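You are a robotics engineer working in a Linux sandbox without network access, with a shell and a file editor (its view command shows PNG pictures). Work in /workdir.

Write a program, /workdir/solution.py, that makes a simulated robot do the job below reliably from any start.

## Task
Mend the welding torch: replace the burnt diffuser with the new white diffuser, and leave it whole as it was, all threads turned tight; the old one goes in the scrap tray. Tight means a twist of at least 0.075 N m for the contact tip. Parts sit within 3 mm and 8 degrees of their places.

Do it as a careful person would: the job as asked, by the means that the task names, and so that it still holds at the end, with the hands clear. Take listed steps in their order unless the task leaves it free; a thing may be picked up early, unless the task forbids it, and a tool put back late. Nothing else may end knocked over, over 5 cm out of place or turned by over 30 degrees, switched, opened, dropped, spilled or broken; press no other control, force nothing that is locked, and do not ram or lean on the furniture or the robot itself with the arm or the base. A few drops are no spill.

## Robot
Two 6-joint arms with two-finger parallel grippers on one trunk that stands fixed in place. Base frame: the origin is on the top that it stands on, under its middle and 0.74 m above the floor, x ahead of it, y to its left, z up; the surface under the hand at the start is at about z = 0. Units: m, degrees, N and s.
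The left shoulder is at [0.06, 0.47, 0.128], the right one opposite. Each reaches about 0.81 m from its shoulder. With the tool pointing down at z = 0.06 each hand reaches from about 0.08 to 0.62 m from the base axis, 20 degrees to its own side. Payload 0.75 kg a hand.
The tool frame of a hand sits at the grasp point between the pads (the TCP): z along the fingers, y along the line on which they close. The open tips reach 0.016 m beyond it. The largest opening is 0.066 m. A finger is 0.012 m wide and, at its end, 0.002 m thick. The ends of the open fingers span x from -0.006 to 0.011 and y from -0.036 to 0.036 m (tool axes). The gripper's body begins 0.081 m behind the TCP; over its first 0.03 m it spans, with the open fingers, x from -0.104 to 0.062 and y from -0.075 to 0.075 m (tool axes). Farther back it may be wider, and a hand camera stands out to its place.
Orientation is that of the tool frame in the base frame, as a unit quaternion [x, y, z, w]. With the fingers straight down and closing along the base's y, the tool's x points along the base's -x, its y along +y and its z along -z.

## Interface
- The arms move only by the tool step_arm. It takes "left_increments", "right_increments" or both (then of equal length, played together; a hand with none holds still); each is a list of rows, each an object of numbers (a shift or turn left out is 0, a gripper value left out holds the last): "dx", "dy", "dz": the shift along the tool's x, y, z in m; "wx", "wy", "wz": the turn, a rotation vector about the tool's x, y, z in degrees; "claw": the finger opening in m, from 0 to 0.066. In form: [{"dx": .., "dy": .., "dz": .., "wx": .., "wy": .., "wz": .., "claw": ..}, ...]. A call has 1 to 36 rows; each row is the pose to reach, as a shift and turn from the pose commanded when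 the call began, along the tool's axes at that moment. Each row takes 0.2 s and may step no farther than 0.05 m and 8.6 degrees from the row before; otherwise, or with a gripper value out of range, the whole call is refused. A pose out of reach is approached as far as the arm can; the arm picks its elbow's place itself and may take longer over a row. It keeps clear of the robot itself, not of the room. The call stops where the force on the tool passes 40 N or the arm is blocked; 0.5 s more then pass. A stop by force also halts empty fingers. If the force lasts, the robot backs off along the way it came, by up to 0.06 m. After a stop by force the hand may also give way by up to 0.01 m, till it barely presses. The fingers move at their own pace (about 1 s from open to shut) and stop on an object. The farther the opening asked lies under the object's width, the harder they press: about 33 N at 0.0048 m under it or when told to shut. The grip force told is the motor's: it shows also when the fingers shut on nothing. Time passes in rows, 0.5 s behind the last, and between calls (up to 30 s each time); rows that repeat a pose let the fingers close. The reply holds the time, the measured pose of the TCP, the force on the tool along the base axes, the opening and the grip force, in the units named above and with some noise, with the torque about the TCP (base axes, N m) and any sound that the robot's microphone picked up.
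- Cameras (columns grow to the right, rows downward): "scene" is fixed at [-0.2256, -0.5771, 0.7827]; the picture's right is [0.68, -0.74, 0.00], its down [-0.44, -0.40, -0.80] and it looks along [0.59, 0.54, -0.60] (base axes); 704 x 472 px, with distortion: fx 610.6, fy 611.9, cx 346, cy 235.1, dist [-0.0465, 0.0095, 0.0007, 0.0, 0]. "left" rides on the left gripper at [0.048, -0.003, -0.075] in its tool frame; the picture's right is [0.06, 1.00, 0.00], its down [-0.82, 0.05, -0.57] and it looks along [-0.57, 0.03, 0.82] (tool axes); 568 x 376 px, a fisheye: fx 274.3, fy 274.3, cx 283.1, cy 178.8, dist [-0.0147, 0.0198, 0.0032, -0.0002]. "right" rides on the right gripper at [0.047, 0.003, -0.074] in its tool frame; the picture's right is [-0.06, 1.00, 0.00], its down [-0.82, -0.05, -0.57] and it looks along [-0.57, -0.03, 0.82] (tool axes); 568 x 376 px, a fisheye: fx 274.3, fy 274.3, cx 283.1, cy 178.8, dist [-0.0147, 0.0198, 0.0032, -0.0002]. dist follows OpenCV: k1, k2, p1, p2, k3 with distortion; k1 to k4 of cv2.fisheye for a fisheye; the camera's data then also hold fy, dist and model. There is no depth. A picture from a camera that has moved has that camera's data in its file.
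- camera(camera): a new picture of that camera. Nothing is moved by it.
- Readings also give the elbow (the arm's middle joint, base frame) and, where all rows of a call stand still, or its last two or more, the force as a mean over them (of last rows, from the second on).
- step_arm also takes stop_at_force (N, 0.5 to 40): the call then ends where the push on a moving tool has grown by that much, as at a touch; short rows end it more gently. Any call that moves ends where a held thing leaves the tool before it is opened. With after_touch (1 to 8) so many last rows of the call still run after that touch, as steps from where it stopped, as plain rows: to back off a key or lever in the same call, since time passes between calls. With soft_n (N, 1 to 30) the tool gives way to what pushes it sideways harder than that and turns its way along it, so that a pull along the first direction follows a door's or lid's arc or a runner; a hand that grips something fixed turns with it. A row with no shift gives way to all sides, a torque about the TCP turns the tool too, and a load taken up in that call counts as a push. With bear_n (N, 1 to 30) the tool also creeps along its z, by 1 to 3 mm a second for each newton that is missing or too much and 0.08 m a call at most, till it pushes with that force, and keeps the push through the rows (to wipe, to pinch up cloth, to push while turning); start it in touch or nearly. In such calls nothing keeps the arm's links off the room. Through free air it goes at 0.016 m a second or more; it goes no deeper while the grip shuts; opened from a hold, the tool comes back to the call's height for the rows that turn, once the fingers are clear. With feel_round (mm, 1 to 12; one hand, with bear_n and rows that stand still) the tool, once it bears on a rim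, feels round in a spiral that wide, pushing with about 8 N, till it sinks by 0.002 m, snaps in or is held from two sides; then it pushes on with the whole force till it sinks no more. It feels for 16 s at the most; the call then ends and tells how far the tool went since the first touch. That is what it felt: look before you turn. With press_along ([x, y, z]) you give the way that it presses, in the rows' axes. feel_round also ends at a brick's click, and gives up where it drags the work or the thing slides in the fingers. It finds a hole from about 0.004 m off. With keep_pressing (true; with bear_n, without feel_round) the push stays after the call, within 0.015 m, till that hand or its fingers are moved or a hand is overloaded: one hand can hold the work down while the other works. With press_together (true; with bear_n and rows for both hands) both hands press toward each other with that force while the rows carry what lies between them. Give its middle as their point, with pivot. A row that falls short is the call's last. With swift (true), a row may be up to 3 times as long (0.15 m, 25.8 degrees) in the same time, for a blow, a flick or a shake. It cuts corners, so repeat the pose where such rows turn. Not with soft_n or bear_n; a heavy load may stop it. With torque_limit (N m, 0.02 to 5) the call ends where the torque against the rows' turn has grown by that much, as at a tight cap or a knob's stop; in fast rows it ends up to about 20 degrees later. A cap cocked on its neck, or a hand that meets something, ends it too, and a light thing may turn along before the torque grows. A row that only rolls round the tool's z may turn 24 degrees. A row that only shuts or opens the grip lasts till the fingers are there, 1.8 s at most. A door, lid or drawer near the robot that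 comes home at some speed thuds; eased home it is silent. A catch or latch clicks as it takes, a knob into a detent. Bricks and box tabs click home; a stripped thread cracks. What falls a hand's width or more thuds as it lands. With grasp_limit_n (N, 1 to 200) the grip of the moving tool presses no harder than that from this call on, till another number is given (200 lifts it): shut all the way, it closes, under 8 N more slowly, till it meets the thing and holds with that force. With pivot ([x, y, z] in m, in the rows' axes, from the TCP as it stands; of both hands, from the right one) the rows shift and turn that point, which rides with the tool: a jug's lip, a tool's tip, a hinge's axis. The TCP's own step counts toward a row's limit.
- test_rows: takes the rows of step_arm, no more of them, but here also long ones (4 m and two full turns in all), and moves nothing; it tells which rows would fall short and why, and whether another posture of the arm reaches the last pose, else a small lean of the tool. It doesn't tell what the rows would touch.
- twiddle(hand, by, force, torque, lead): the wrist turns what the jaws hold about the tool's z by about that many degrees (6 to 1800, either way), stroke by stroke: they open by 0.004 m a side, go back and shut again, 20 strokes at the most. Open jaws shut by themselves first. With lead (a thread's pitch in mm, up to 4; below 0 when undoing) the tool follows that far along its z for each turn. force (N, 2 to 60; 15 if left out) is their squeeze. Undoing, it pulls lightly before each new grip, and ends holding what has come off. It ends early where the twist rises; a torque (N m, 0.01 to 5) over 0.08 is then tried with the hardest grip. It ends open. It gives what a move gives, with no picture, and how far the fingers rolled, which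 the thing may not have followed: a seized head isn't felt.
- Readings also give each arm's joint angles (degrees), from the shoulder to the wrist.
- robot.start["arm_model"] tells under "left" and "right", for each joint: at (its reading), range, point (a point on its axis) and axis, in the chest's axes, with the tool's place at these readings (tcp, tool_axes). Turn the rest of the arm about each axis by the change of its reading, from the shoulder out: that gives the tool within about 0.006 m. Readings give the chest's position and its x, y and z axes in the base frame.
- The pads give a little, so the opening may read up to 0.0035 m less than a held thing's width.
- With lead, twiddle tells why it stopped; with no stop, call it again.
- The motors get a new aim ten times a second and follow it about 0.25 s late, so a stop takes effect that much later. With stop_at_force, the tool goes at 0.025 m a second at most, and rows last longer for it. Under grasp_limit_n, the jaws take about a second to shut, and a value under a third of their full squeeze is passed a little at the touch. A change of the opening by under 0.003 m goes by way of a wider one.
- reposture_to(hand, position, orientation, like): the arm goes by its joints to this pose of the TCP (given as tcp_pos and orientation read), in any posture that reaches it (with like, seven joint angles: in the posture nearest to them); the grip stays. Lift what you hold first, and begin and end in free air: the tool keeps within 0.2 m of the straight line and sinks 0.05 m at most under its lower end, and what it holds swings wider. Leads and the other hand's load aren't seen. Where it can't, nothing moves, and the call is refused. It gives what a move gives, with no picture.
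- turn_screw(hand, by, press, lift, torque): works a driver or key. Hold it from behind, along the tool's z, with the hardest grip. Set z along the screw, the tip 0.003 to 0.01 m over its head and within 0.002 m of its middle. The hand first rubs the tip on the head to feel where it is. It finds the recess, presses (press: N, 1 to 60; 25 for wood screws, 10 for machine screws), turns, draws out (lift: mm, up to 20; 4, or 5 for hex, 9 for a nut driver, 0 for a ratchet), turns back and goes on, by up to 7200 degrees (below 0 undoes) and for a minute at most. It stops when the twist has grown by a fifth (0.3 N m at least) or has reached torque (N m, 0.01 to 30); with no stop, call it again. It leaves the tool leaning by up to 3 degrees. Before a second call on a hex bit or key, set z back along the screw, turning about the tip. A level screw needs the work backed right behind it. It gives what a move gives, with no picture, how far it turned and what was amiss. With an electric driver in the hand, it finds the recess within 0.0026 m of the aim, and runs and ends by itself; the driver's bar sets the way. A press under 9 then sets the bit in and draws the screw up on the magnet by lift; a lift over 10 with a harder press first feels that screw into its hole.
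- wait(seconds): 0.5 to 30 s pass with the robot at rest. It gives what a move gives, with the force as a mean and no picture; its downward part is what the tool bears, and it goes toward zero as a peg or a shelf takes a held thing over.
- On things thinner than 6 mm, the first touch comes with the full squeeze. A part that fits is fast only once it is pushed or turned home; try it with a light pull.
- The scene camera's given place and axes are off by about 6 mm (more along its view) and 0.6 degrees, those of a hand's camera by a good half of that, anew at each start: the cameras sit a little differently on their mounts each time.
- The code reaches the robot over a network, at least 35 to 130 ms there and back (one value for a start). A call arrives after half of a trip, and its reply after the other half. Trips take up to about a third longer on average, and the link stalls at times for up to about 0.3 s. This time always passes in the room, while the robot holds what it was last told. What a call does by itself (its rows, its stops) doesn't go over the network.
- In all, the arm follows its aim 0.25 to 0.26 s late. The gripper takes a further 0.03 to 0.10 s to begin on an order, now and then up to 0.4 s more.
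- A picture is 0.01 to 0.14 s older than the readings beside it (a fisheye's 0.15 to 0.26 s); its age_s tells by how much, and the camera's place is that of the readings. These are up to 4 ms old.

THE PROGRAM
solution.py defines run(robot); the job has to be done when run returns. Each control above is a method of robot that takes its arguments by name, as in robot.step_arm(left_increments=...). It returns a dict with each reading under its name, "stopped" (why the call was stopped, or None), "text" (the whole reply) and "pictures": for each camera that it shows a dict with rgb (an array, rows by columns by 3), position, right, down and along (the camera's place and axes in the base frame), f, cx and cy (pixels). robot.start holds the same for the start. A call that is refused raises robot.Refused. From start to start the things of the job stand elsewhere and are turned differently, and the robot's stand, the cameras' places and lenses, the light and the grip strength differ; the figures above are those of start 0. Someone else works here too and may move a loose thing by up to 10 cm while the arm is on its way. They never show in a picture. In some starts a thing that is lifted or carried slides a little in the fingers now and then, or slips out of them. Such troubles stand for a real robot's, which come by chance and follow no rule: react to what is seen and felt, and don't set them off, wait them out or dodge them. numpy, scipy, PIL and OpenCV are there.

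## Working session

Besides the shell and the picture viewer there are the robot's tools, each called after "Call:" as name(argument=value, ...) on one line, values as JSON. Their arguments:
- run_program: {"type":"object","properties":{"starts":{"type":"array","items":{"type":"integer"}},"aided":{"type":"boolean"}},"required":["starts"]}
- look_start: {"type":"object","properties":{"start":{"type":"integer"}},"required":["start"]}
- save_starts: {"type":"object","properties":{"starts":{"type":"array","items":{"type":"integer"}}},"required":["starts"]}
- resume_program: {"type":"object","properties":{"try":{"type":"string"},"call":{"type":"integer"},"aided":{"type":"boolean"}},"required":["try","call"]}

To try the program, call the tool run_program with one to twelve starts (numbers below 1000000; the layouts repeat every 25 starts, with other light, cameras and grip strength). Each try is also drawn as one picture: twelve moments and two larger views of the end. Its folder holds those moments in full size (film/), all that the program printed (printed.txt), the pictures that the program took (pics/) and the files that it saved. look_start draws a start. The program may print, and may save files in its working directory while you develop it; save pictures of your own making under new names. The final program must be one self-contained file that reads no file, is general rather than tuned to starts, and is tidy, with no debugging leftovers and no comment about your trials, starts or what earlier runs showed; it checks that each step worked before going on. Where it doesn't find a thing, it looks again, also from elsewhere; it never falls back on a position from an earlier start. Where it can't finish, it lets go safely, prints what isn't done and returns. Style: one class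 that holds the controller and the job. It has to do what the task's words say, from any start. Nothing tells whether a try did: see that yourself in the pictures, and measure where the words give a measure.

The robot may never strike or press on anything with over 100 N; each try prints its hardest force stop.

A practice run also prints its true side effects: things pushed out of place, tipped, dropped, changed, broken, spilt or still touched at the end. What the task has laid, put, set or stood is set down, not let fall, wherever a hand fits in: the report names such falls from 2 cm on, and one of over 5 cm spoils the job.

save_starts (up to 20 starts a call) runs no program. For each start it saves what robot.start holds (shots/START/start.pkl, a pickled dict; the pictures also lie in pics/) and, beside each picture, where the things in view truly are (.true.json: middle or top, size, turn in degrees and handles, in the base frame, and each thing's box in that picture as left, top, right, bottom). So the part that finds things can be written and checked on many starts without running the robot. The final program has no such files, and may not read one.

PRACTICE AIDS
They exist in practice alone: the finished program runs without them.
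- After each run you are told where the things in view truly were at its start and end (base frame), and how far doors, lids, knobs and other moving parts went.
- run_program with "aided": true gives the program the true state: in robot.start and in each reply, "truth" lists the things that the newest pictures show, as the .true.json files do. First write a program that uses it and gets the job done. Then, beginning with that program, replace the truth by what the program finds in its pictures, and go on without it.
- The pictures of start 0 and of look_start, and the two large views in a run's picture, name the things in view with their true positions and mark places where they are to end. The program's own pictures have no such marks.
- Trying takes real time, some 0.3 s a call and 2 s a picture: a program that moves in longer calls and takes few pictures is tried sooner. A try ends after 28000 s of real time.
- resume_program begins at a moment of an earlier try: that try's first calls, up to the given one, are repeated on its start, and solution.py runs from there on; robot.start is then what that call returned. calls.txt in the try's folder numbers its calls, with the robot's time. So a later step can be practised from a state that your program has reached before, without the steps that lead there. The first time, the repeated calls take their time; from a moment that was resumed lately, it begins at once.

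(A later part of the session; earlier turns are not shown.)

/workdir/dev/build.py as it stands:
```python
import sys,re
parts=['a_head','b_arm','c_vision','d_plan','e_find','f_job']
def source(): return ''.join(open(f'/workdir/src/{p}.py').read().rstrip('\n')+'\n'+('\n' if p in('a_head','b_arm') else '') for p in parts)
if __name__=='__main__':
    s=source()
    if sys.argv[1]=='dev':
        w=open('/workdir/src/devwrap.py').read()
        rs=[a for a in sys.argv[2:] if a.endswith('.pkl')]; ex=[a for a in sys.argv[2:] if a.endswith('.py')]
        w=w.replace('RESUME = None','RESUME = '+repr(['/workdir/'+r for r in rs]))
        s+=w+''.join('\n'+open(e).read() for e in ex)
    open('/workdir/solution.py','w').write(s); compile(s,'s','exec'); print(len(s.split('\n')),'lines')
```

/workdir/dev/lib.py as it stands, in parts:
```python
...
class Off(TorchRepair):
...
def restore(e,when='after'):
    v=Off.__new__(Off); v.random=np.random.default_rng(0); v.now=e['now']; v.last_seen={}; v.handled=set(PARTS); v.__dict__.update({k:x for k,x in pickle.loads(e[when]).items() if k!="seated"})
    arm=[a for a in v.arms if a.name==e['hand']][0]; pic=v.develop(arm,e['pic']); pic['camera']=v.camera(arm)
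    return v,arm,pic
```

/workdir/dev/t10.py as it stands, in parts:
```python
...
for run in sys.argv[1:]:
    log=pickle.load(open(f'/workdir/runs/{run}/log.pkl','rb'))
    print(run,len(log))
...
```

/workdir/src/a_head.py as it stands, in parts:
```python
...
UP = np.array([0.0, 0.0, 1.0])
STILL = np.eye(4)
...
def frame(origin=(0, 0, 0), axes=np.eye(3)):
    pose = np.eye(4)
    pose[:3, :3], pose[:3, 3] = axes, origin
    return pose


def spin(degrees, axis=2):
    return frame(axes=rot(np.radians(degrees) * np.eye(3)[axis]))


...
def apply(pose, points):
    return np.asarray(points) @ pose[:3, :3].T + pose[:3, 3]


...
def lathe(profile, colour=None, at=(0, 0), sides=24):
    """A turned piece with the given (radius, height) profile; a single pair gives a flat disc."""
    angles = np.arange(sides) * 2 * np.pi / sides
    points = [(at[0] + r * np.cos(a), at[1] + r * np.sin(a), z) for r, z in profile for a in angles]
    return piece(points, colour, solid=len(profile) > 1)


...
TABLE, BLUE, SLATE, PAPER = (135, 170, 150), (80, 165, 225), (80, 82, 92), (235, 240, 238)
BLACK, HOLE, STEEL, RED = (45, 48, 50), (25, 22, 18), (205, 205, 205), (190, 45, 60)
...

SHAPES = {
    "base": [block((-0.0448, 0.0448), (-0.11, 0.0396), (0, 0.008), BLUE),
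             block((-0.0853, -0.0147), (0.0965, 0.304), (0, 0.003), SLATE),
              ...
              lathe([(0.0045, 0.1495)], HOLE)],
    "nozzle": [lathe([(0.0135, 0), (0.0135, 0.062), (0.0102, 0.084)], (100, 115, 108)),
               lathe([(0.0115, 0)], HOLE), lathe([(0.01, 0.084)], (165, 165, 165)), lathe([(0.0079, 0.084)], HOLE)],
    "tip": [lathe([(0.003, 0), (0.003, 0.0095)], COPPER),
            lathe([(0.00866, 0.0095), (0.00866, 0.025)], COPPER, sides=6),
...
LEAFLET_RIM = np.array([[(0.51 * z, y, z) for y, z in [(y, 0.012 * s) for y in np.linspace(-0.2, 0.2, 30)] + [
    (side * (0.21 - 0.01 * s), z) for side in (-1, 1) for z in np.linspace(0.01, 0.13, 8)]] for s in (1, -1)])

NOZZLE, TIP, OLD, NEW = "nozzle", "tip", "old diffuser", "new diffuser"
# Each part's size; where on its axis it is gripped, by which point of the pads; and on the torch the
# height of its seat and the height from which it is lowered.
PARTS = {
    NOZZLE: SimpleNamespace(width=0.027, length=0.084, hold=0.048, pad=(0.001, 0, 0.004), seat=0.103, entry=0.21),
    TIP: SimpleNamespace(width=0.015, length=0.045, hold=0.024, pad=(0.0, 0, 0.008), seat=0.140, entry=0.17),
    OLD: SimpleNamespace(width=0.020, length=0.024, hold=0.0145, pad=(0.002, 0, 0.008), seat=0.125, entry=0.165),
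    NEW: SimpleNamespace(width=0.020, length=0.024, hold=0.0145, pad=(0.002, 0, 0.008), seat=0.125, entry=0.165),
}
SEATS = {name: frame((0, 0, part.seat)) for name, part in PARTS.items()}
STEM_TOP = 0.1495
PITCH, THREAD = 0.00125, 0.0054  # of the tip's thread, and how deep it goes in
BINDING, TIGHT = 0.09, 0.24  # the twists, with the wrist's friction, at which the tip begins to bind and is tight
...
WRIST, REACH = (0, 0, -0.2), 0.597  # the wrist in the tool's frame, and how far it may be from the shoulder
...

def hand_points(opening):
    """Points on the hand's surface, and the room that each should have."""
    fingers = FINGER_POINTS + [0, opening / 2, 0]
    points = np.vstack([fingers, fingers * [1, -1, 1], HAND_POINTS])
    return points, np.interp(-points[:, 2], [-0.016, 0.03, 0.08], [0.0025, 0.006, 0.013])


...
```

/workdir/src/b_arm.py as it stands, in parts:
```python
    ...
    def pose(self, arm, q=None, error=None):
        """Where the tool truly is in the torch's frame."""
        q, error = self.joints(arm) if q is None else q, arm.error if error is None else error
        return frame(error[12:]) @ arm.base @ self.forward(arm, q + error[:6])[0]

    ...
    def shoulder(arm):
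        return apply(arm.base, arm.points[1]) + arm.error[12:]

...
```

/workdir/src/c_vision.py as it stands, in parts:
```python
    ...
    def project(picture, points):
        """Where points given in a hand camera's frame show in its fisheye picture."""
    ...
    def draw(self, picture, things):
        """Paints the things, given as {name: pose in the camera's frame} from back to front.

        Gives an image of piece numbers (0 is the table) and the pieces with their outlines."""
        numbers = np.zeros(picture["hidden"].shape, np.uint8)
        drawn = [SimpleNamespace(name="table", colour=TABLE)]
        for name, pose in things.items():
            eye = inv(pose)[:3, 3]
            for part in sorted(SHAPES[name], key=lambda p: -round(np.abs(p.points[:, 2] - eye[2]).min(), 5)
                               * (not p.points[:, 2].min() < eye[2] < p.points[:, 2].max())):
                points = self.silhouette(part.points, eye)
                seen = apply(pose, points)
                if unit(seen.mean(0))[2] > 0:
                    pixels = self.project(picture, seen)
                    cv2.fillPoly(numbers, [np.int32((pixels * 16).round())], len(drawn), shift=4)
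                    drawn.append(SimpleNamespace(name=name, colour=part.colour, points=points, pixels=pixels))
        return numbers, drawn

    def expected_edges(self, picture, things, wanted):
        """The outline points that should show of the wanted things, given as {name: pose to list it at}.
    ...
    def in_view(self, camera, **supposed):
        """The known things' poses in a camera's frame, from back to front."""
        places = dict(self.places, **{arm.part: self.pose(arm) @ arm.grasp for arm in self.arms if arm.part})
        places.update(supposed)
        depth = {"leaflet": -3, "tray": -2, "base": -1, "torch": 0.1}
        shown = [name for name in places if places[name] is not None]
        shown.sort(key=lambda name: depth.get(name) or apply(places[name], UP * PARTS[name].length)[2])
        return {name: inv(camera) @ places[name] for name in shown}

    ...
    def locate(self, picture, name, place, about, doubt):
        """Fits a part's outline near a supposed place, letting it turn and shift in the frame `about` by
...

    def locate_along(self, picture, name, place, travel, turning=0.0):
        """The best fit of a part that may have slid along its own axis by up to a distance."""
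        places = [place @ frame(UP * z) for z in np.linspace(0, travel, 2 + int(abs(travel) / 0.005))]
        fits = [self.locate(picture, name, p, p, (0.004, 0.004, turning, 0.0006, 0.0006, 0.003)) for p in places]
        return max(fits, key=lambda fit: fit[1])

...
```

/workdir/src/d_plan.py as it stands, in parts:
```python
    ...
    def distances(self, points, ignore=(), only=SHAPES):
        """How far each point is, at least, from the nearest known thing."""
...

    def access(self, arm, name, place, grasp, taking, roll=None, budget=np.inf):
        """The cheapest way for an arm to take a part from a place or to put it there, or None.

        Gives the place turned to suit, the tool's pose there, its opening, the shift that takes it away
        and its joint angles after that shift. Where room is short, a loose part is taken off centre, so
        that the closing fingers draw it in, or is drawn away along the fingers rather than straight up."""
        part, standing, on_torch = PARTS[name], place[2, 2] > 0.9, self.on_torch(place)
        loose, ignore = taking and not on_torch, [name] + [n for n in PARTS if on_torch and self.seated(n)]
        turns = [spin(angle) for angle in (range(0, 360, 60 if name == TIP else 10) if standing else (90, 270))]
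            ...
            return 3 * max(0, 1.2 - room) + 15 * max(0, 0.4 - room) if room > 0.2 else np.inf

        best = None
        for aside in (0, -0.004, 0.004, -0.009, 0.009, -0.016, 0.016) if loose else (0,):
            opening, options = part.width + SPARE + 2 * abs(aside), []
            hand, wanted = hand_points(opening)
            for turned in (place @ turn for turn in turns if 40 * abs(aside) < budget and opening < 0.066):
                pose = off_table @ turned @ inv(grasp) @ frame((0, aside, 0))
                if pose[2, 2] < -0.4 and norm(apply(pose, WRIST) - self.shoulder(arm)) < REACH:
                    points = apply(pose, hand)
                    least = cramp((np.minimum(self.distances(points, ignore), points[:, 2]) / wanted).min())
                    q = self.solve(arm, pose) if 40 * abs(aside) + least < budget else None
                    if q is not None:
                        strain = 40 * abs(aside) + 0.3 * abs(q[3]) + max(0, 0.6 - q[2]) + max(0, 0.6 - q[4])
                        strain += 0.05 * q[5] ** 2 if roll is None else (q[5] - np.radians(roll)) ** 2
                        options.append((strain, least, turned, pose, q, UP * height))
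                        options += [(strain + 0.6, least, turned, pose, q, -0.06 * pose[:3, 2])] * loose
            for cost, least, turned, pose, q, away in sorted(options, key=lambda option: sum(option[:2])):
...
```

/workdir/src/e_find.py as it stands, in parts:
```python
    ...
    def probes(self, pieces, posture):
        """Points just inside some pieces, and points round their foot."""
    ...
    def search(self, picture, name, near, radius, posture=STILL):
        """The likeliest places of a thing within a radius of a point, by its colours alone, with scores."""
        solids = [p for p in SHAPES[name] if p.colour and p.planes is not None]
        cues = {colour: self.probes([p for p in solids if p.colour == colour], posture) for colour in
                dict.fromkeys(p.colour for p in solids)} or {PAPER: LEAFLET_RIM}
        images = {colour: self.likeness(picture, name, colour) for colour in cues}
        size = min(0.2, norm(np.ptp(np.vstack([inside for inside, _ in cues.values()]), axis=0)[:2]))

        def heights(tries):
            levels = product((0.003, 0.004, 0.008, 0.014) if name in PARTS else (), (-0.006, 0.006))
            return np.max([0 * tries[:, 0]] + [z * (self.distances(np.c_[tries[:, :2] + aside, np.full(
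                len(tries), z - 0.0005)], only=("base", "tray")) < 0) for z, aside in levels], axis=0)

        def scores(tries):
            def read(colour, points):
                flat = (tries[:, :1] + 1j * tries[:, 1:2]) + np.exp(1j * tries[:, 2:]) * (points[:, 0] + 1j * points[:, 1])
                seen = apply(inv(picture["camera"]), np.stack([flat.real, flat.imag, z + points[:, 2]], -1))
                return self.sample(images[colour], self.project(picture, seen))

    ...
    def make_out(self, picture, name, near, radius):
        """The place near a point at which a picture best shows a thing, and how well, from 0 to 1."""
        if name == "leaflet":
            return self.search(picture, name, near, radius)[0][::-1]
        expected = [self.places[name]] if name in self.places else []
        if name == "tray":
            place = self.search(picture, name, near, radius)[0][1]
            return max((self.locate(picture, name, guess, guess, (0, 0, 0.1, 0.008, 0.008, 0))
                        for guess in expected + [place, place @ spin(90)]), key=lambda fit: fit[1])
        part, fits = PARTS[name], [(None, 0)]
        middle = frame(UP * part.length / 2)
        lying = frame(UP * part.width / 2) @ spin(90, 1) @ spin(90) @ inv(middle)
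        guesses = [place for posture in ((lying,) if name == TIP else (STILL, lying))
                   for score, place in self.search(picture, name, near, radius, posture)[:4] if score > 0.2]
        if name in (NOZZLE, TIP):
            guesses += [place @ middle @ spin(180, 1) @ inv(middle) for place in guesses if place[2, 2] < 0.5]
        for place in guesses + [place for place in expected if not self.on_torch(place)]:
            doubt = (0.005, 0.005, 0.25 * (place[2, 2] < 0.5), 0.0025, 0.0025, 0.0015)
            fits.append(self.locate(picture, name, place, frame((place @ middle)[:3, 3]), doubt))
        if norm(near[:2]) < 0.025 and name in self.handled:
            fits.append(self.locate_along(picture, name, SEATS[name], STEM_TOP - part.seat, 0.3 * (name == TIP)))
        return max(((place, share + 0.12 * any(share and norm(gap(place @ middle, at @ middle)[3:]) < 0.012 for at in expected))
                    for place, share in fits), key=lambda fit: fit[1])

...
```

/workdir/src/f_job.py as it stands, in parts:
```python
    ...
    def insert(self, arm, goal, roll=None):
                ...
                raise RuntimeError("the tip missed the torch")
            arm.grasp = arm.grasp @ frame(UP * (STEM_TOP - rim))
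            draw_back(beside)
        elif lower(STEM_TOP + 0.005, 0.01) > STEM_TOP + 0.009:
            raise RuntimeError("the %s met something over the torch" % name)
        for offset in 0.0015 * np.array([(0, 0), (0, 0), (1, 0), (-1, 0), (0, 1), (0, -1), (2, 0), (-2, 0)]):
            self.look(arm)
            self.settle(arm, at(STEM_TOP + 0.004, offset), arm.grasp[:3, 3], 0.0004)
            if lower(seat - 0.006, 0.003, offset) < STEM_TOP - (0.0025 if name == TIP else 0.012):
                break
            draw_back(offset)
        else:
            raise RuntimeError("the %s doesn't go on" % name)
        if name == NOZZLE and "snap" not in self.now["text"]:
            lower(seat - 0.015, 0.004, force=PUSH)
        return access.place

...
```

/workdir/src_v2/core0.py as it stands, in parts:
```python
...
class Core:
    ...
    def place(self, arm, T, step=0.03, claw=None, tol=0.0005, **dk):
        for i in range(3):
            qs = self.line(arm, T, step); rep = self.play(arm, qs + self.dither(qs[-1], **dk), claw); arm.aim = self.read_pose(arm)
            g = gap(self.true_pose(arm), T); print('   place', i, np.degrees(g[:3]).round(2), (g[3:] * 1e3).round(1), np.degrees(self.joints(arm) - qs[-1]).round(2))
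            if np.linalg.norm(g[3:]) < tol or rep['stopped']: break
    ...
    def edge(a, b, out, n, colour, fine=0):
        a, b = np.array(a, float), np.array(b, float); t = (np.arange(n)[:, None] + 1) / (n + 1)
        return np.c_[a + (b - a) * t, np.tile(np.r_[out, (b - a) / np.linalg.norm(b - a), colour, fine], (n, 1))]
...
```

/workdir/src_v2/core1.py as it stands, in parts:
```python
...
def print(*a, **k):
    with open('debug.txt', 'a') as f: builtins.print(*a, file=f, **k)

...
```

```bash
cd /workdir && cp -r src src_v3 && python3 - <<'EOF'
import re
p='src/d_plan.py'; s=open(p).read()
s=s.replace('''    def access(self, arm, name, place, grasp, taking, roll=None, budget=np.inf):''','''    def can_slide(self, name, place):
        """Tells whether a loose part could be slid to a place without meeting anything or falling off an edge."""
        part = PARTS[name]
        middle = apply(place, UP * part.length / 2)
        below = middle - UP * (0.003 + (part.length if place[2, 2] > 0.9 else part.width) / 2)
        foot = below + [(x, y, 0) for x, y in product((-0.003, 0.003), repeat=2)]
        borne = below[2] < 0.002 or (self.distances(foot, only=("base", "tray")) < 0).all()
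        return borne and self.distances(middle[None], [name])[0] > part.width / 2 - 0.002

    def access(self, arm, name, place, grasp, taking, roll=None, budget=np.inf):''')
s=s.replace('''                if pose[2, 2] < -0.4 and norm(apply(pose, WRIST) - self.shoulder(arm)) < REACH:
                    points''','''                reachable = pose[2, 2] < -0.4 and norm(apply(pose, WRIST) - self.shoulder(arm)) < REACH
                if reachable and (not aside or self.can_slide(name, inv(off_table) @ pose @ grasp)):
                    points''')
open(p,'w').write(s)
p='src/f_job.py'; s=open(p).read()
s=s.replace("(0.0025 if name == TIP else 0.012)","(0.0018 if name == TIP else 0.012)")
open(p,'w').write(s)
EOF
cat dev/mock.py; cat dev/mockall.sh; cat dev/lib.py; cat dev/e16.py
```

```text
"""Kinematic mock: no pictures; look/spot/find_fixture use the truth. Tests logic, reach and clearances."""
exec(open('/workdir/dev/lib.py').read())
from scipy.spatial.transform import Rotation
import traceback,re,io,contextlib
class Refused(Exception): pass
class Mock:
    Refused=Refused
    def __init__(s,i):
        s.start=start(i); s.v=v=blank(i); v.quiet=True; T=truth(i); o=np.array(T['gas nozzle']['centre'])*[1,1,0]; s.t=0; s.calls=0; s.pics=0
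        rng=np.random.default_rng(i)
        for a in v.arms: a.base=frame(-o); a.error[:6]=np.radians(rng.normal(size=6)*[1,1,1,2,1.5,1.5]); a.q=v.joints(a); a.w=.066; a.u=a.q.copy()
        l=T['torch leaflet']; w=T['white diffuser']; c=np.array(w['centre'])-o
        v.places={'base':STILL,'torch':STILL,'tray':frame((-.05,-.24,0)),'leaflet':frame(np.array(l['centre'])*[1,1,0]-o)@spin(l['yaw']+90)@frame((-.0965,0,0)),**{n:SEATS[n] for n in (NOZZLE,TIP,OLD)}}
        v.places[NEW]=frame(c-[0,0,.012]) if w['tilt']<45 else frame((c[0],c[1],.01))@spin(-80)@spin(90,1)@spin(90)@frame((0,0,-.012))
        s.thread=1440; s.over=0; s.fz={'left':0,'right':0}; s.worst=9; s.reply()
    def reply(s,text=''):
        v=s.v; r=dict(v.now,stopped=None,text=text,time_s=s.t); s.calls+=1
        for a in v.arms:
            P=v.forward(a,a.q)[0]; r[a.name+'_tcp_pos']=P[:3,3].tolist(); r[a.name+'_orientation']=Rotation.from_matrix(P[:3,:3]).as_quat().tolist()
            r[a.name+'_joint angles']=np.insert(np.degrees(a.q*a.signs),2,0).tolist(); r[a.name+'_grip_width']=a.w
            r[a.name+'_wrist_force']=[0,0,s.fz[a.name]]; r[a.name+'_wrist_torque']=[0,0,0.03+(0.3 if a.part==TIP and s.thread>=1440 else 0)]
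        v.now=r; return r
    def ik(s,a,P,q):
        for _ in range(12):
            at,J,_=s.v.forward(a,q); g=gap(at,P)
            if norm(g)<1e-7: break
            q=q+np.linalg.solve(J.T@J+1e-8*np.eye(6),J.T@g)
        assert norm(g)<1e-3 and (q>a.limits[:,0]).all() and (q<a.limits[:,1]).all(),('short',np.degrees(q))
        return q
    def follow(s,a,u):
        v=s.v; B=v.stiction(a,a.q); q=np.clip(a.q,u-B[1],u-B[0]); a.u=u
        s.fz[a.name]=0
        if a.part:
            P=v.pose(a,q)@a.grasp; on=norm(P[:2,3])<(.0025 if a.part==TIP else .006) and P[2,3]>.08 or (a.part==TIP and s.thread>5)
            floor=(PARTS[a.part].seat if on else .004 if P[1,3]<-.17 and P[1,3]>-.3 and abs(P[0,3]+.05)<.05 else 0)
            if a.part==TIP and not on and norm(P[:2,3])<.009 and P[2,3]>.1: floor=STEM_TOP
            if a.part==TIP and on:
                s.thread=min(1440,max(0,s.thread-np.degrees(q[5]-a.q[5]))) if P[2,3]<.147 or s.thread>5 else 0
                if s.thread>5: q=s.ik(a,inv(frame(a.error[12:])@a.base)@frame(-P[:3,3]*[1,1,0])@v.pose(a,q),q+a.error[:6])-a.error[:6]
                floor=.14+(1440-s.thread)/360*PITCH
            if P[2,2]>.9 and P[2,3]<floor or (a.part==TIP and s.thread>5):
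                s.fz[a.name]=2000*(floor-P[2,3]); goal=inv(frame(a.error[12:])@a.base)@frame(UP*(floor-P[2,3]))@v.pose(a,q); q=s.ik(a,goal,q+a.error[:6])-a.error[:6]
        a.q=q; s.reply(); s.calls-=1
        pose=v.pose(a); ign=[n for n in PARTS if n in v.places and norm(apply(v.places[n],UP*PARTS[n].hold)-pose[:3,3])<.07]
        c=v.clearance(a,q,a.w,ign)
        if c<s.worst: s.worst=c; s.worst_at=(s.calls,a.name,pose[:3,3].round(3))
    def step_arm(s,**kw):
        v=s.v
        for a in v.arms:
            rows=kw.get(a.name+'_increments')
            if not rows: continue
            assert len(rows)<=36; P0=v.forward(a,a.u)[0]; last=P0
            for r in rows:
                P=P0@frame([r.get(k,0) for k in('dx','dy','dz')],rot(np.radians([r.get(k,0) for k in('wx','wy','wz')]))); g=gap(last,P); last=P
                if norm(g[3:])>.05 or np.degrees(norm(g[:3]))>(24 if set(r)<={'wz','claw'} else 8.6): raise Refused(str(g))
                s.follow(a,s.ik(a,P,a.u)); s.t+=.2
                if 'claw' in r: s.claw(a,r['claw'])
        s.t+=.6; return s.reply()
    def claw(s,a,w):
        v=s.v; T=v.pose(a)
        if a.part and w>PARTS[a.part].width:
            v.places[a.part]=T@a.grasp; a.part=None
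        if w<.01 and not a.part:
            for n in (NOZZLE,TIP,OLD,NEW):
                if n in v.places and norm(apply(v.places[n],UP*PARTS[n].length/2)-apply(T,PARTS[n].pad))<.02:
                    if v.places[n][2,2]<.5: v.places[n]=s.ctl.places[n].copy()
                    a.part,a.grasp=n,inv(T)@v.places.pop(n); a.grasp=frame((0,-apply(a.grasp,UP*PARTS[n].hold)[1],0))@a.grasp; break
        a.w=max(w,PARTS[a.part].width-.001 if a.part else 0)
    def reposture_to(s,hand,position,orientation,like):
        a=s.v.arms[hand=='right']; s.follow(a,s.ik(a,frame(position,Rotation.from_quat(orientation).as_matrix()),a.q)); s.t+=1; return s.reply()
    def wait(s,seconds): s.t+=seconds; return s.reply()
class Sim(Off):
    keep=('carry','MARK','trouble')
    def note(self,*w):
        if not self.quiet or w[0] in self.keep: self.lines.append(' '.join(map(str,w))); 
        if not self.quiet: print(self.robot.calls,*w)
    def calibrate(self,arm,pic): return True
    def develop(self,arm,pic): return {}
    def look(self,arm):
        self.robot.pics+=1; self.check_hold(arm); t=self.robot.v.arms[arm.name=='right']
        if arm.part and norm(gap(arm.grasp,t.grasp)[3:])>.003: arm.grasp=t.grasp.copy()
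        return dict(sure=True)
    def find_fixture(self,arm,pic):
        t=self.robot.v.arms[arm.name=='right']; arm.base,arm.error,arm.tied=t.base,t.error.copy(),True; self.other(arm).base=t.base
        self.places.update({n:self.robot.v.places[n] for n in ('base','torch',NOZZLE,TIP,OLD)}); return True
    def tray_in_place(self,pic): return True
    def make_out(self,pic,name,near,radius):
        P=self.robot.v.places[name]
        if P[2,2]>.9 and name in PARTS and name!=TIP: P=frame(P[:3,3])
        return P,.9
if __name__=='__main__':
    verbose='-v' in sys.argv
    for i in [int(a) for a in sys.argv[1:] if a!='-v']:
        m=Mock(i); v=m.ctl=Sim(m); v.lines=[]; v.quiet=not verbose; t=time.time(); end='ok'
        try:
            with contextlib.redirect_stdout(sys.stdout if verbose else io.StringIO()): v.run()
        except SystemExit: end='exit'
        except Exception as e: end=traceback.format_exc()[-900:] if verbose or not isinstance(e,RuntimeError) else repr(e)
        print(i,end,v.undone(),f'sim {m.t:.0f}s calls {m.calls} pics {m.pics} cpu {time.time()-t:.0f} worst {m.worst:.2f}',m.worst_at[2] if m.worst<1 else '','|',';'.join(dict.fromkeys(re.sub(r'carry (...)\w*( diffuser)? (.)\w* (\S+ \S+) .*',r'\1 \3 \4',l) for l in v.lines if not verbose)),flush=True)
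cd /workdir
OMP_NUM_THREADS=1 timeout 570 python3 dev/mock.py 0 1 2 3 4 5 6 7 8 9 10 11 > /tmp/m1.txt 2>&1 &  OMP_NUM_THREADS=1 timeout 570 python3 dev/mock.py 12 13 14 15 16 17 18 19 20 21 22 23 24 > /tmp/m2.txt 2>&1; wait; cat /tmp/m1.txt /tmp/m2.txt | cut -c1-230
import sys; sys.path.insert(0,'/workdir/dev')
import pickle, time
from build import source
exec(source())
from cam import start, truth
from mont import mont
np.set_printoptions(precision=4, suppress=True, linewidth=220)
class Off(TorchRepair):
    quiet=False
    def note(self,*w):
        if not self.quiet: print(*w)
def blank(i):
    return Off(SimpleNamespace(start=start(i)))
def overlay(v,pic,scale=2,box=None,names=None):
    things=v.in_view(pic['camera'])
    im=cv2.resize(pic['rgb'][...,::-1],None,fx=scale,fy=scale,interpolation=cv2.INTER_CUBIC)
    E=v.expected_edges(pic,things,things)
    uv=v.project(pic,E[:,:3])
    for p,o in zip(uv,E[:,3:5]):
        c=(p+.5)*scale-.5; cv2.line(im,tuple(np.int32(c.round())),tuple(np.int32((c+o*scale*.7).round())),(0,0,255),1)
    cs,_=cv2.findContours(cv2.resize(np.uint8(pic['hidden']),None,fx=scale,fy=scale,interpolation=cv2.INTER_NEAREST),cv2.RETR_LIST,cv2.CHAIN_APPROX_NONE); cv2.drawContours(im,cs,-1,(0,160,0),1)
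    return im if box is None else im[box[1]*scale:box[3]*scale,box[0]*scale:box[2]*scale]
def restore(e,when='after'):
    v=Off.__new__(Off); v.random=np.random.default_rng(0); v.now=e['now']; v.last_seen={}; v.handled=set(PARTS); v.__dict__.update({k:x for k,x in pickle.loads(e[when]).items() if k!="seated"})
    arm=[a for a in v.arms if a.name==e['hand']][0]; pic=v.develop(arm,e['pic']); pic['camera']=v.camera(arm)
    return v,arm,pic
# deliberate drops
import sys
K = int(os.getcwd().split("start")[-1])
DROP = {1: (NOZZLE, "nozzle", 1, .5), 5: (TIP, "old", 1, .5), 6: (OLD, "old", 1, .4), 9: (NEW, "new", 1, .6), 15: (TIP, "screw", 1, .9), 17: (NOZZLE, "close", 1, .8),
        11: (TIP, "old", 1, 1.0), 13: (NEW, "new", 1, 1.0), 21: (OLD, "old", 1, .1), 22: (TIP, "screw", 1, .6)}.get(K)
_drive, _mark = Dev.drive, Dev.mark
def mark(self, tag):
    self.tag = tag; _mark(self, tag)
def drive(self, arm, commands, claw=None):
    global DROP
    if DROP and arm.part == DROP[0] and getattr(self, "tag", "") == DROP[1] and sys._getframe(1).f_code.co_name == "travel" and commands:
        prev = commands[-2] if len(commands) > 1 else self.joints(arm)
        _drive(self, arm, commands[:-1] + [prev + (commands[-1] - prev) * DROP[3]])
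        self.note("DROPPING", arm.part, (self.pose(arm)[:3, 3] * 1e3).round()); DROP = None
        self.jaws(arm, 0.05); self.jaws(arm, 0.0)
        return self.check_hold(arm)
    return _drive(self, arm, commands, claw)
Dev.drive, Dev.mark = drive, mark
```

```bash
cd /workdir && bash dev/mockall.sh
```

```text
0 ok  sim 524s calls 337 pics 31 cpu 25 worst 0.40 [ 0.045 -0.022  0.05 ] | new l 33 3.52;noz l 0 0.01;old r 42 1.14;new r 42 1.03
1 ok  sim 458s calls 293 pics 28 cpu 9 worst 1.07  | noz l 0 0.03;old r 15 0.31;new r 15 0.79
2 ok  sim 539s calls 345 pics 31 cpu 31 worst 0.44 [0.045 0.04  0.061] | new l 57 6.02;noz l 0 0.05;old r 42 1.15;new r 42 1.05
3 ok  sim 469s calls 300 pics 28 cpu 12 worst 1.17  | noz l 15 0.26;old r 25 0.68;new r -33 1.1
4 ok  sim 536s calls 352 pics 31 cpu 16 worst 0.97 [-0.112  0.013  0.021] | new l 57 3.05;noz l 0 0.01;old r 33 0.95;new r 33 0.63
5 ok  sim 501s calls 332 pics 31 cpu 12 worst 1.39  | noz r 15 0.26;old l 42 0.78;new l 25 0.63;old r 0 0.03
6 ok  sim 506s calls 335 pics 31 cpu 9 worst 1.29  | new l 0 0.0;noz l 0 0.0;old r 25 0.69;new r 25 0.45
7 ok  sim 491s calls 312 pics 28 cpu 11 worst 1.30  | noz l 15 0.26;old l 42 0.96;new l 0 0.02
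8 ok  sim 507s calls 328 pics 31 cpu 19 worst 1.16  | new l 0 1.01;noz l 0 0.01;old r 15 0.35;new r 15 0.26
9 ok  sim 462s calls 298 pics 28 cpu 12 worst 1.33  | noz l 15 0.26;old r 0 0.02;new r 33 0.67
10 ok  sim 486s calls 319 pics 31 cpu 21 worst 0.91 [0.041 0.11  0.137] | new l 0 0.01;noz l 0 0.01;old r 15 0.31;new r 42 1.63
11 ok  sim 466s calls 296 pics 28 cpu 9 worst 1.25  | noz l 0 0.01;old r 15 0.39;new r 15 0.28
12 ok  sim 524s calls 349 pics 31 cpu 12 worst 1.29  | new l -15 0.44;noz l 0 0.02;old r 33 0.94;new r 33 0.68
13 ok  sim 465s calls 299 pics 28 cpu 12 worst 1.18  | noz l 15 0.26;old r 0 0.01;new r 15 0.43
14 ok  sim 490s calls 320 pics 28 cpu 18 worst 0.85 [-0.003 -0.099  0.031] | noz l 0 0.06;old r 25 0.74;new r 25 2.39
15 ok  sim 459s calls 296 pics 28 cpu 8 worst 1.37  | noz l 0 0.01;old r 15 0.36;new r 25 0.43
16 ok  sim 499s calls 317 pics 28 cpu 10 worst 0.84 [-0.05  -0.234  0.025] | noz l 15 0.26;old l 50 1.94;new l 0 0.04
17 ok  sim 481s calls 312 pics 31 cpu 10 worst 1.35  | new l 0 0.03;noz l 0 0.03;old r 33 0.96;new r 33 0.58
18 ok  sim 508s calls 336 pics 31 cpu 31 worst 1.43  | new l -25 2.04;noz l 15 0.26;old r 0 0.06;new r 15 0.28
19 ok  sim 510s calls 336 pics 31 cpu 18 worst 1.40  | new l 15 1.05;noz l 15 0.25;old r 25 0.69;new r 25 0.43
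20 ok  sim 514s calls 341 pics 31 cpu 11 worst 1.63  | new l 0 0.01;noz l 0 0.01;old r 15 0.3;new r 15 0.26
21 ok  sim 511s calls 337 pics 31 cpu 11 worst 1.38  | new l 0 0.04;noz l 0 0.04;old r 25 0.71;new r 25 0.44
22 ok  sim 485s calls 315 pics 31 cpu 32 worst 1.15  | new l 15 1.84;noz l 0 0.01;old r 33 0.96;new r 33 0.58
23 ok  sim 513s calls 339 pics 31 cpu 13 worst 1.13  | new l 0 0.29;noz l 0 0.05;old r 25 0.71;new r 25 0.43
24 ok  sim 496s calls 325 pics 31 cpu 12 worst 1.40  | new l 0 0.02;noz l 15 0.26;old r 25 0.69;new r 25 0.45
```

```bash
cd /workdir && cat dev/t10.py dev/mont.py; cat > dev/t13.py <<'EOF'
exec(open('/workdir/dev/lib.py').read())
ims=[]
for run,frm in (('025_start1',73),('025_start14',350),('025_start17',488)):
    L=pickle.load(open(f'/workdir/runs/{run}/log.pkl','rb')); n=0
    for k,e in enumerate(L):
        if e['call']<frm: continue
        t=[t for t in e['truth'] if t['name']=='gas nozzle']
        if not t: continue
        v,arm,pic=restore(e)
        c=np.array(t[0]['centre'])-e['origin']; p=apply(inv(pic['camera']),c); uv=v.project(pic,p)
        if p[2]<0 or not(30<uv[0]<538 and 30<uv[1]<330) or pic['hidden'][int(uv[1]),int(uv[0])]: continue
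        n+=1
        if n>8: break
        im=cv2.getRectSubPix(pic['rgb'][...,::-1].copy(),(110,110),tuple(map(float,uv))); im=cv2.resize(im,None,fx=2,fy=2,interpolation=cv2.INTER_CUBIC)
        cv2.putText(im,f'{run[9:]}/{k}',(2,14),0,.5,(0,0,255)); ims.append(im); print(run,k,e['call'],(c*1e3).round(),t[0]['tilt'],t[0]['yaw'],round(norm(p),2))
    del L
ims+= [0*ims[0]]*(-len(ims)%6)
cv2.imwrite('/tmp/a.png',np.vstack([np.hstack(ims[i:i+6]) for i in range(0,len(ims),6)]))
EOF
python3 dev/t13.py
```

```text
exec(open('/workdir/dev/lib.py').read())
Off.quiet=True
import sys
for run in sys.argv[1:]:
    log=pickle.load(open(f'/workdir/runs/{run}/log.pkl','rb'))
    print(run,len(log))
    for i,e in enumerate(log):
        v,arm,pic=restore(e)
        out=[]
        if arm.part:
            g=arm.grasp; t=time.time(); v.follow_grasp(arm,pic)
            out.append(f"hold {arm.part} changed={g is not arm.grasp}")
            if arm.part==OLD and 'tray' in v.places and norm(v.pose(arm)[:2,3]-v.places['tray'][:2,3])<.05:
                out.append(f"tray {v.tray_in_place(pic)}")
        else:
            tcp=v.pose(arm)[:3,3]
            for n in PARTS:
                if n in v.places and norm((v.places[n][:3,3]-tcp)[:2])<.03 and (not v.on_torch(v.places[n]) or n==TIP and NOZZLE in v.places and not v.seated(NOZZLE)):
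                    t=time.time(); p,s=v.make_out(pic,n,v.places[n][:3,3],.08)
                    out.append(f"{n} {s:.2f} d={None if p is None else ((p[:3,3]-v.places[n][:3,3])*1e3).round(1)} {time.time()-t:.1f}s")
        if out: print(i,arm.name,out)
import sys,cv2,numpy as np
def mont(ims,cols,out,scale=1.0):
    ims=[cv2.resize(i,None,fx=scale,fy=scale,interpolation=cv2.INTER_CUBIC if scale>1 else cv2.INTER_AREA) if scale!=1 else i for i in ims]
    h=max(i.shape[0] for i in ims); w=max(i.shape[1] for i in ims)
    ims=[cv2.copyMakeBorder(i,0,h-i.shape[0],0,w-i.shape[1],cv2.BORDER_CONSTANT) for i in ims]
    while len(ims)%cols: ims.append(np.zeros_like(ims[0]))
    cv2.imwrite(out,np.vstack([np.hstack(ims[r:r+cols]) for r in range(0,len(ims),cols)]))
if __name__=='__main__':
    mont([cv2.imread(f) for f in sys.argv[4:]],int(sys.argv[1]),sys.argv[3],float(sys.argv[2]))
025_start1 8 73 [ 67. -31.  14.] 90 -176.0 0.33
025_start1 9 76 [ 67. -31.  14.] 90 -176.0 0.33
025_start1 10 80 [ 67. -31.  14.] 90 -176.0 0.32
025_start1 11 83 [ 67. -31.  14.] 90 -176.0 0.29
025_start1 12 87 [ 67. -31.  14.] 90 -176.0 0.35
025_start1 14 93 [ 67. -31.  14.] 90 -176.0 0.43
025_start1 17 102 [ 67. -31.  14.] 90 -176.0 0.35
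025_start1 18 106 [ 67. -31.  14.] 90 -176.0 0.38
025_start14 27 353 [-88.   9.  42.] 0 -122.0 0.31
025_start14 29 361 [-88.   9.  42.] 0 -122.0 0.14
025_start14 30 379 [  3.   2. 249.] 0 -127.0 0.09
025_start14 31 388 [ -1.   0. 195.] 1 -127.0 0.09
025_start14 32 419 [  0.   0. 145.] 1 -128.0 0.14
025_start17 37 488 [ -2.   1. 160.] 3 -77.0 0.18
025_start17 38 491 [ -2.   1. 160.] 3 -77.0 0.18
025_start17 39 495 [ -2.   1. 160.] 3 -77.0 0.21
025_start17 40 498 [ -2.   1. 160.] 3 -77.0 0.2
025_start17 41 502 [ -2.   1. 160.] 3 -77.0 0.18
025_start17 43 508 [ -2.   1. 160.] 3 -77.0 0.26
025_start17 46 517 [ -2.   1. 160.] 3 -77.0 0.23
025_start17 53 540 [ -2.   1. 160.] 3 -77.0 0.23
```

View /tmp/a.png

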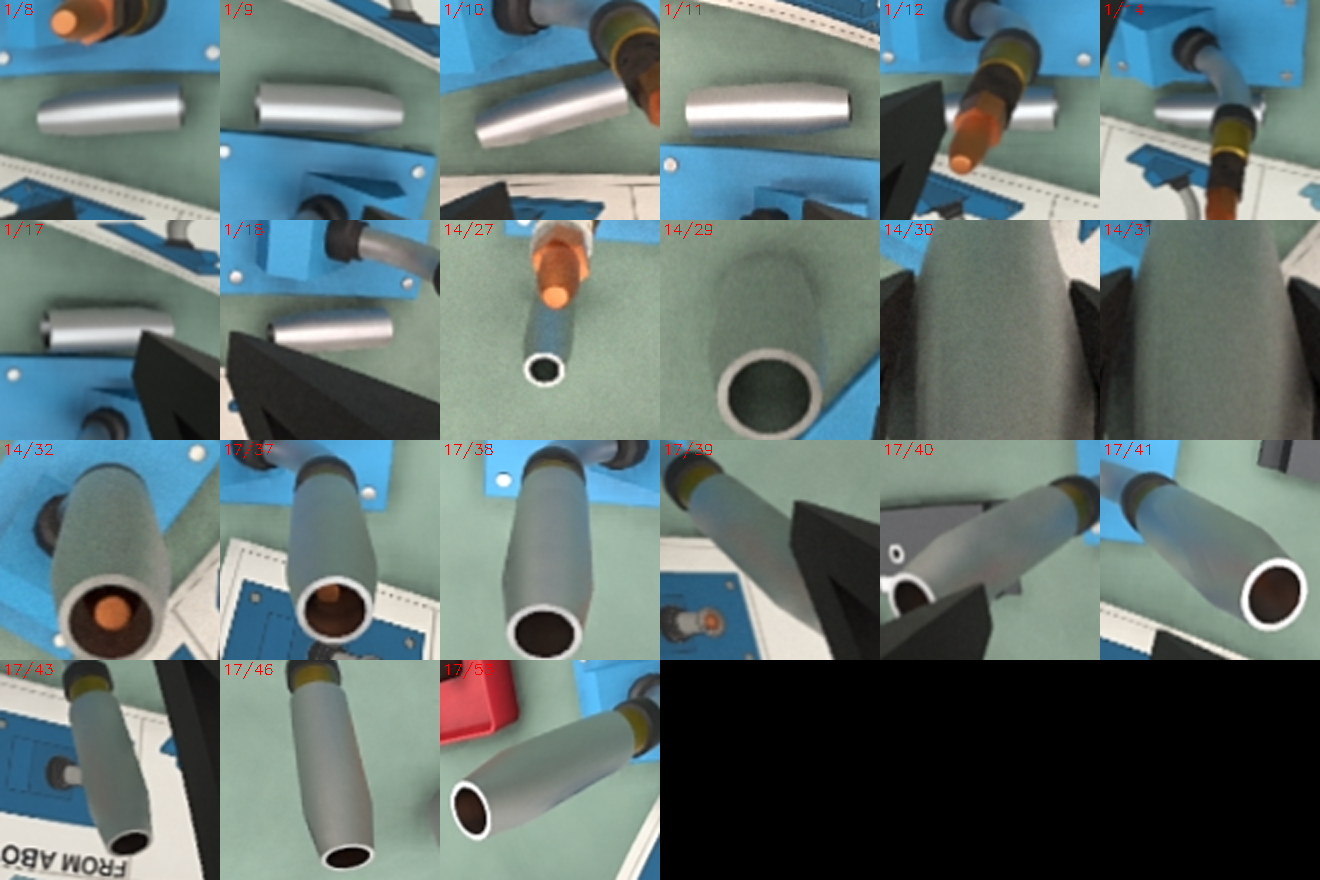

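```bash
cd /workdir && python3 - <<'EOF'
def sub(p,a,b,n=1):
    s=open(p).read(); assert s.count(a)==n,(p,a,s.count(a)); open(p,'w').write(s.replace(a,b))
A,C,D,E,F=[f'src/{x}.py' for x in ('a_head','c_vision','d_plan','e_find','f_job')]
sub(A,'''SHAPES = {
    "base"''','''def nozzle(side):
    return [lathe([(0.0135, 0), (0.0135, 0.062), (0.0102, 0.084)], side), lathe([(0.0115, 0)], HOLE),
            lathe([(0.01, 0.084)], (165, 165, 165)), lathe([(0.0079, 0.084)], HOLE)]


SHAPES = {
    "base"''')
sub(A,'''    "nozzle": [lathe([(0.0135, 0), (0.0135, 0.062), (0.0102, 0.084)], (100, 115, 108)),
               lathe([(0.0115, 0)], HOLE), lathe([(0.01, 0.084)], (165, 165, 165)), lathe([(0.0079, 0.084)], HOLE)],
''','''    "nozzle": nozzle((100, 115, 108)),
    "lying nozzle": nozzle((185, 185, 188)),
''')
sub(A,'''
NOZZLE, TIP, OLD, NEW =''','''NOZZLE_MOUTH = [lathe([(radius, 0.084)]).points for radius in (0.0055, 0.0095)]  # points in it and on its rim

NOZZLE, TIP, OLD, NEW =''')
sub(A,'''STEM_TOP = 0.1495
''','''LYING = {name: frame((-part.length / 2, 0, part.width / 2)) @ spin(90, 1) @ spin(90) for name, part in PARTS.items()}
STEM_TOP = 0.1495
''')
sub(A,'''def hand_points(opening):''','''def lies(place):
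    return abs(place[2, 2]) < 0.5


def shape(name, place):
    """A thing's pieces. The polished nozzle mirrors the table while it stands and the lamps while it lies."""
    return SHAPES["lying nozzle" if name == NOZZLE and lies(place) else name]


def hand_points(opening):''')
sub(C,'''        """Paints the things, given as {name: pose in the camera's frame} from back to front.
''','''        """Paints the things, given as in_view lists them.
''')
sub(C,'''        for name, pose in things.items():
            eye = inv(pose)[:3, 3]
            for part in sorted(SHAPES[name], key''','''        for name, pieces, pose in things:
            eye = inv(pose)[:3, 3]
            for part in sorted(pieces, key''')
sub(C,'''"""The known things' poses in a camera's frame, from back to front."""''','''"""The known things' names, pieces and poses in a camera's frame, from back to front."""''')
sub(C,"return {name: inv(camera) @ places[name] for name in shown}","return [(name, shape(name, places[name]), inv(camera) @ places[name]) for name in shown]")
sub(C,'''    def locate_along(self, picture, name, place, travel, turning=0.0):
        """The best fit of a part that may have slid along its own axis by up to a distance."""
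        places = [place @ frame(UP * z) for z in np.linspace(0, travel, 2 + int(abs(travel) / 0.005))]
        fits = [self.locate(picture, name, p, p, (0.004, 0.004, turning, 0.0006, 0.0006, 0.003)) for p in places]
''','''    def locate_along(self, picture, name, place, travel, tipping=0.004, turning=0.0):
        """The best fit of a part that may have slid along its own axis by up to a distance."""
        places = [place @ frame(UP * z) for z in np.linspace(0, travel, 2 + int(abs(travel) / 0.005))]
        fits = [self.locate(picture, name, p, p, (tipping, tipping, turning, 0.0006, 0.0006, 0.003)) for p in places]
''')
sub(E,'''        solids = [p for p in SHAPES[name] if p.colour and p.planes is not None]
        cues = {colour: self.probes([p for p in solids if p.colour == colour], posture) for colour in
                dict.fromkeys(p.colour for p in solids)} or {PAPER: LEAFLET_RIM}
''','''        solids = [p for p in shape(name, posture) if p.colour and p.planes is not None]
        cues = {colour: self.probes([p for p in solids if p.colour == colour], posture) for colour in
                dict.fromkeys(p.colour for p in solids)} or {PAPER: LEAFLET_RIM}
        if name == NOZZLE and not lies(posture):
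            cues = {HOLE: NOZZLE_MOUTH}
''')
sub(E,'''        lying = frame(UP * part.width / 2) @ spin(90, 1) @ spin(90) @ inv(middle)
        guesses = [place for posture in ((lying,) if name == TIP else (STILL, lying))''','''        guesses = [place for posture in [STILL] * (name != TIP) + [LYING[name]]''')
sub(E,"for place in guesses if place[2, 2] < 0.5]","for place in guesses if lies(place)]")
sub(E,"0.25 * (place[2, 2] < 0.5), 0.0025","0.25 * lies(place), 0.0025")
sub(E,'''            fits.append(self.locate_along(picture, name, SEATS[name], STEM_TOP - part.seat, 0.3 * (name == TIP)))
''','''            tipping, turning = 0.03 if name == NOZZLE else 0.004, 0.3 * (name == TIP)
            fits.append(self.locate_along(picture, name, SEATS[name], STEM_TOP - part.seat, tipping, turning))
''')
sub('dev/lib.py',"E=v.expected_edges(pic,things,things)","E=v.expected_edges(pic,things,{n:p for n,_,p in things})")
EOF
cat > dev/t14.py <<'EOF'
# make_out of the nozzle, without an expected place, on logged pictures
exec(open('/workdir/dev/lib.py').read())
Off.quiet=True
def test(run,frm,most=12,name=NOZZLE,true='gas nozzle'):
    L=pickle.load(open(f'/workdir/runs/{run}/log.pkl','rb')); n=0
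    for k,e in enumerate(L):
        if e['call']<frm: continue
        v,arm,pic=restore(e)
        if any(a.part==name for a in v.arms): continue
        t=[t for t in e['truth'] if t['name']==true]
        if t: c=np.array(t[0]['centre'])-e['origin']; tilt=t[0]['tilt']
        else: continue
        if c[2]>.1 and not run.endswith('17'): continue
        p=apply(inv(pic['camera']),c); uv=v.project(pic,p)
        vis=not(p[2]<0 or not(30<uv[0]<538 and 30<uv[1]<330) or pic['hidden'][int(uv[1]),int(uv[0])])
        n+=1
        if n>most: break
        v.places.pop(name,None); t0=time.time()
        P,s=v.make_out(pic,name,c*[1,1,0]+(0 if c[2]>.1 else [.05,.03,0]),.25)
        print(run,k,'vis' if vis else '---',round(norm(p),2),'tilt',tilt,'score',round(s,2),None if P is None else (((apply(P,UP*PARTS[name].length/2)-c)*1e3).round(),P[:3,2].round(2)),f'{time.time()-t0:.1f}s',flush=True)
if __name__=='__main__':
    for a in sys.argv[1:]:
        r,f=a.split(':'); test(r,int(f))
EOF
OMP_NUM_THREADS=1 python3 dev/t14.py 025_start1:73 025_start14:350 > /tmp/o1 & OMP_NUM_THREADS=1 python3 dev/t14.py 025_start17:488 025_start7:0 > /tmp/o2; wait; cat /tmp/o1 /tmp/o2
```

```text
025_start1 8 vis 0.33 tilt 90 score 0.52 (array([ 1.,  0., -1.]), array([ 0.1, -1. , -0. ])) 0.9s
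025_start1 9 vis 0.33 tilt 90 score 0.49 (array([-4.,  0., -0.]), array([-0.02, -1.  , -0.  ])) 0.8s
025_start1 10 vis 0.32 tilt 90 score 0.77 (array([0., 0., 1.]), array([ 0.07, -1.  , -0.  ])) 0.6s
025_start1 11 vis 0.29 tilt 90 score 0.43 (array([-9.,  9., -1.]), array([-0.04,  1.  , -0.  ])) 0.7s
025_start1 12 vis 0.35 tilt 90 score 0.38 (array([ 20., -35.,  -1.]), array([ 0.97,  0.26, -0.  ])) 0.9s
025_start1 13 --- 0.32 tilt 90 score 0.35 (array([-2.,  1., -0.]), array([ 0.16, -0.99,  0.  ])) 0.8s
025_start1 14 vis 0.43 tilt 90 score 0.56 (array([ 20., -36.,  -1.]), array([ 0.01, -1.  , -0.  ])) 0.8s
025_start1 15 --- 0.35 tilt 90 score 0.33 (array([-123.,  235.,   42.]), array([ 0., -0.,  1.])) 0.4s
025_start1 16 --- 0.32 tilt 90 score 0.62 (array([ 0., -1., -1.]), array([ 0.07, -1.  , -0.  ])) 0.7s
025_start1 17 vis 0.35 tilt 90 score 0.53 (array([-4.,  1., -1.]), array([-0.03, -1.  , -0.  ])) 0.8s
025_start1 18 vis 0.38 tilt 90 score 0.55 (array([-7., -2., -1.]), array([ 0.06, -1.  , -0.  ])) 1.0s
025_start1 19 vis 0.36 tilt 90 score 0.44 (array([-6.,  1., -1.]), array([0.03, 1.  , 0.  ])) 0.8s
025_start14 26 --- 0.27 tilt 0 score 0.73 (array([ 0.,  0., -0.]), array([0., 0., 1.])) 1.0s
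025_start14 27 vis 0.31 tilt 0 score 0.92 (array([ 0., -0., -0.]), array([-0.,  0.,  1.])) 1.1s
025_start14 28 --- 0.28 tilt 0 score 0.83 (array([ 0., -0.,  0.]), array([-0.,  0.,  1.])) 1.0s
025_start14 29 vis 0.14 tilt 0 score 0.78 (array([-1., -0.,  1.]), array([ 0., -0.,  1.])) 0.9s
025_start17 37 vis 0.18 tilt 3 score 0.78 (array([-1., -0.,  0.]), array([-0.06,  0.02,  1.  ])) 2.0s
025_start17 38 vis 0.18 tilt 3 score 0.94 (array([-0.,  0.,  2.]), array([-0.06,  0.02,  1.  ])) 1.7s
025_start17 39 vis 0.21 tilt 3 score 0.82 (array([ 1.,  1., -1.]), array([-0.04,  0.04,  1.  ])) 1.6s
025_start17 40 vis 0.2 tilt 3 score 0.87 (array([-1., -0., -0.]), array([-0.06,  0.02,  1.  ])) 1.6s
025_start17 41 vis 0.18 tilt 3 score 0.94 (array([-1., -0.,  2.]), array([-0.06,  0.02,  1.  ])) 1.9s
025_start17 42 --- 0.21 tilt 3 score 0.83 (array([ 1., -1.,  1.]), array([-0.01, -0.  ,  1.  ])) 1.6s
025_start17 43 vis 0.26 tilt 3 score 0.78 (array([ 0.,  0., -0.]), array([-0.04,  0.03,  1.  ])) 1.7s
025_start17 44 --- 0.17 tilt 3 score 0.36 (array([ -65.,  155., -132.]), array([-0.,  1., -0.])) 1.1s
025_start17 45 --- 0.12 tilt 3 score 0.0 None 0.6s
025_start17 46 vis 0.23 tilt 3 score 0.93 (array([-1., -0.,  0.]), array([-0.06,  0.02,  1.  ])) 1.5s
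025_start17 47 --- 0.36 tilt 3 score 0.4 (array([  92.,  -27., -147.]), array([0.27, 0.96, 0.  ])) 0.9s
025_start17 48 --- 0.38 tilt 3 score 0.43 (array([  1.,  -1., -14.]), array([-0.02, -0.  ,  1.  ])) 1.4s
025_start7 10 vis 0.16 tilt 0 score 0.83 (array([-2.,  1., -1.]), array([-0., -0.,  1.])) 1.0s
025_start7 11 vis 0.28 tilt 0 score 0.88 (array([-0., -0.,  0.]), array([-0.,  0.,  1.])) 0.6s
025_start7 12 vis 0.23 tilt 0 score 0.89 (array([-0., -0.,  0.]), array([-0.,  0.,  1.])) 0.6s
025_start7 13 --- 0.22 tilt 0 score 0.25 (array([ -33., -166.,   -0.]), array([ 0., -0.,  1.])) 0.6s
025_start7 14 --- 0.19 tilt 0 score 0.87 (array([-1.,  1.,  0.]), array([-0.,  0.,  1.])) 0.7s
025_start7 15 vis 0.24 tilt 0 score 0.82 (array([-2.,  1.,  0.]), array([0., 0., 1.])) 0.7s
025_start7 16 --- 0.14 tilt 0 score 0.76 (array([ 237., -197.,  -26.]), array([ 0.12,  0.99, -0.  ])) 1.0s
025_start7 17 --- 0.14 tilt 0 score 0.81 (array([ 234., -206.,  -25.]), array([ 0.11,  0.99, -0.  ])) 1.0s
025_start7 18 vis 0.24 tilt 0 score 0.81 (array([-2.,  1.,  0.]), array([0., 0., 1.])) 0.8s
025_start7 19 --- 0.17 tilt 0 score 0.18 (array([ 68., 263., -14.]), array([1.  , 0.03, 0.  ])) 0.7s
025_start7 20 --- 0.26 tilt 0 score 0.42 (array([276., 112., -29.]), array([0.12, 0.99, 0.  ])) 0.8s
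025_start7 21 vis 0.25 tilt 0 score 0.87 (array([-0.,  0.,  0.]), array([-0.,  0.,  1.])) 0.7s
```

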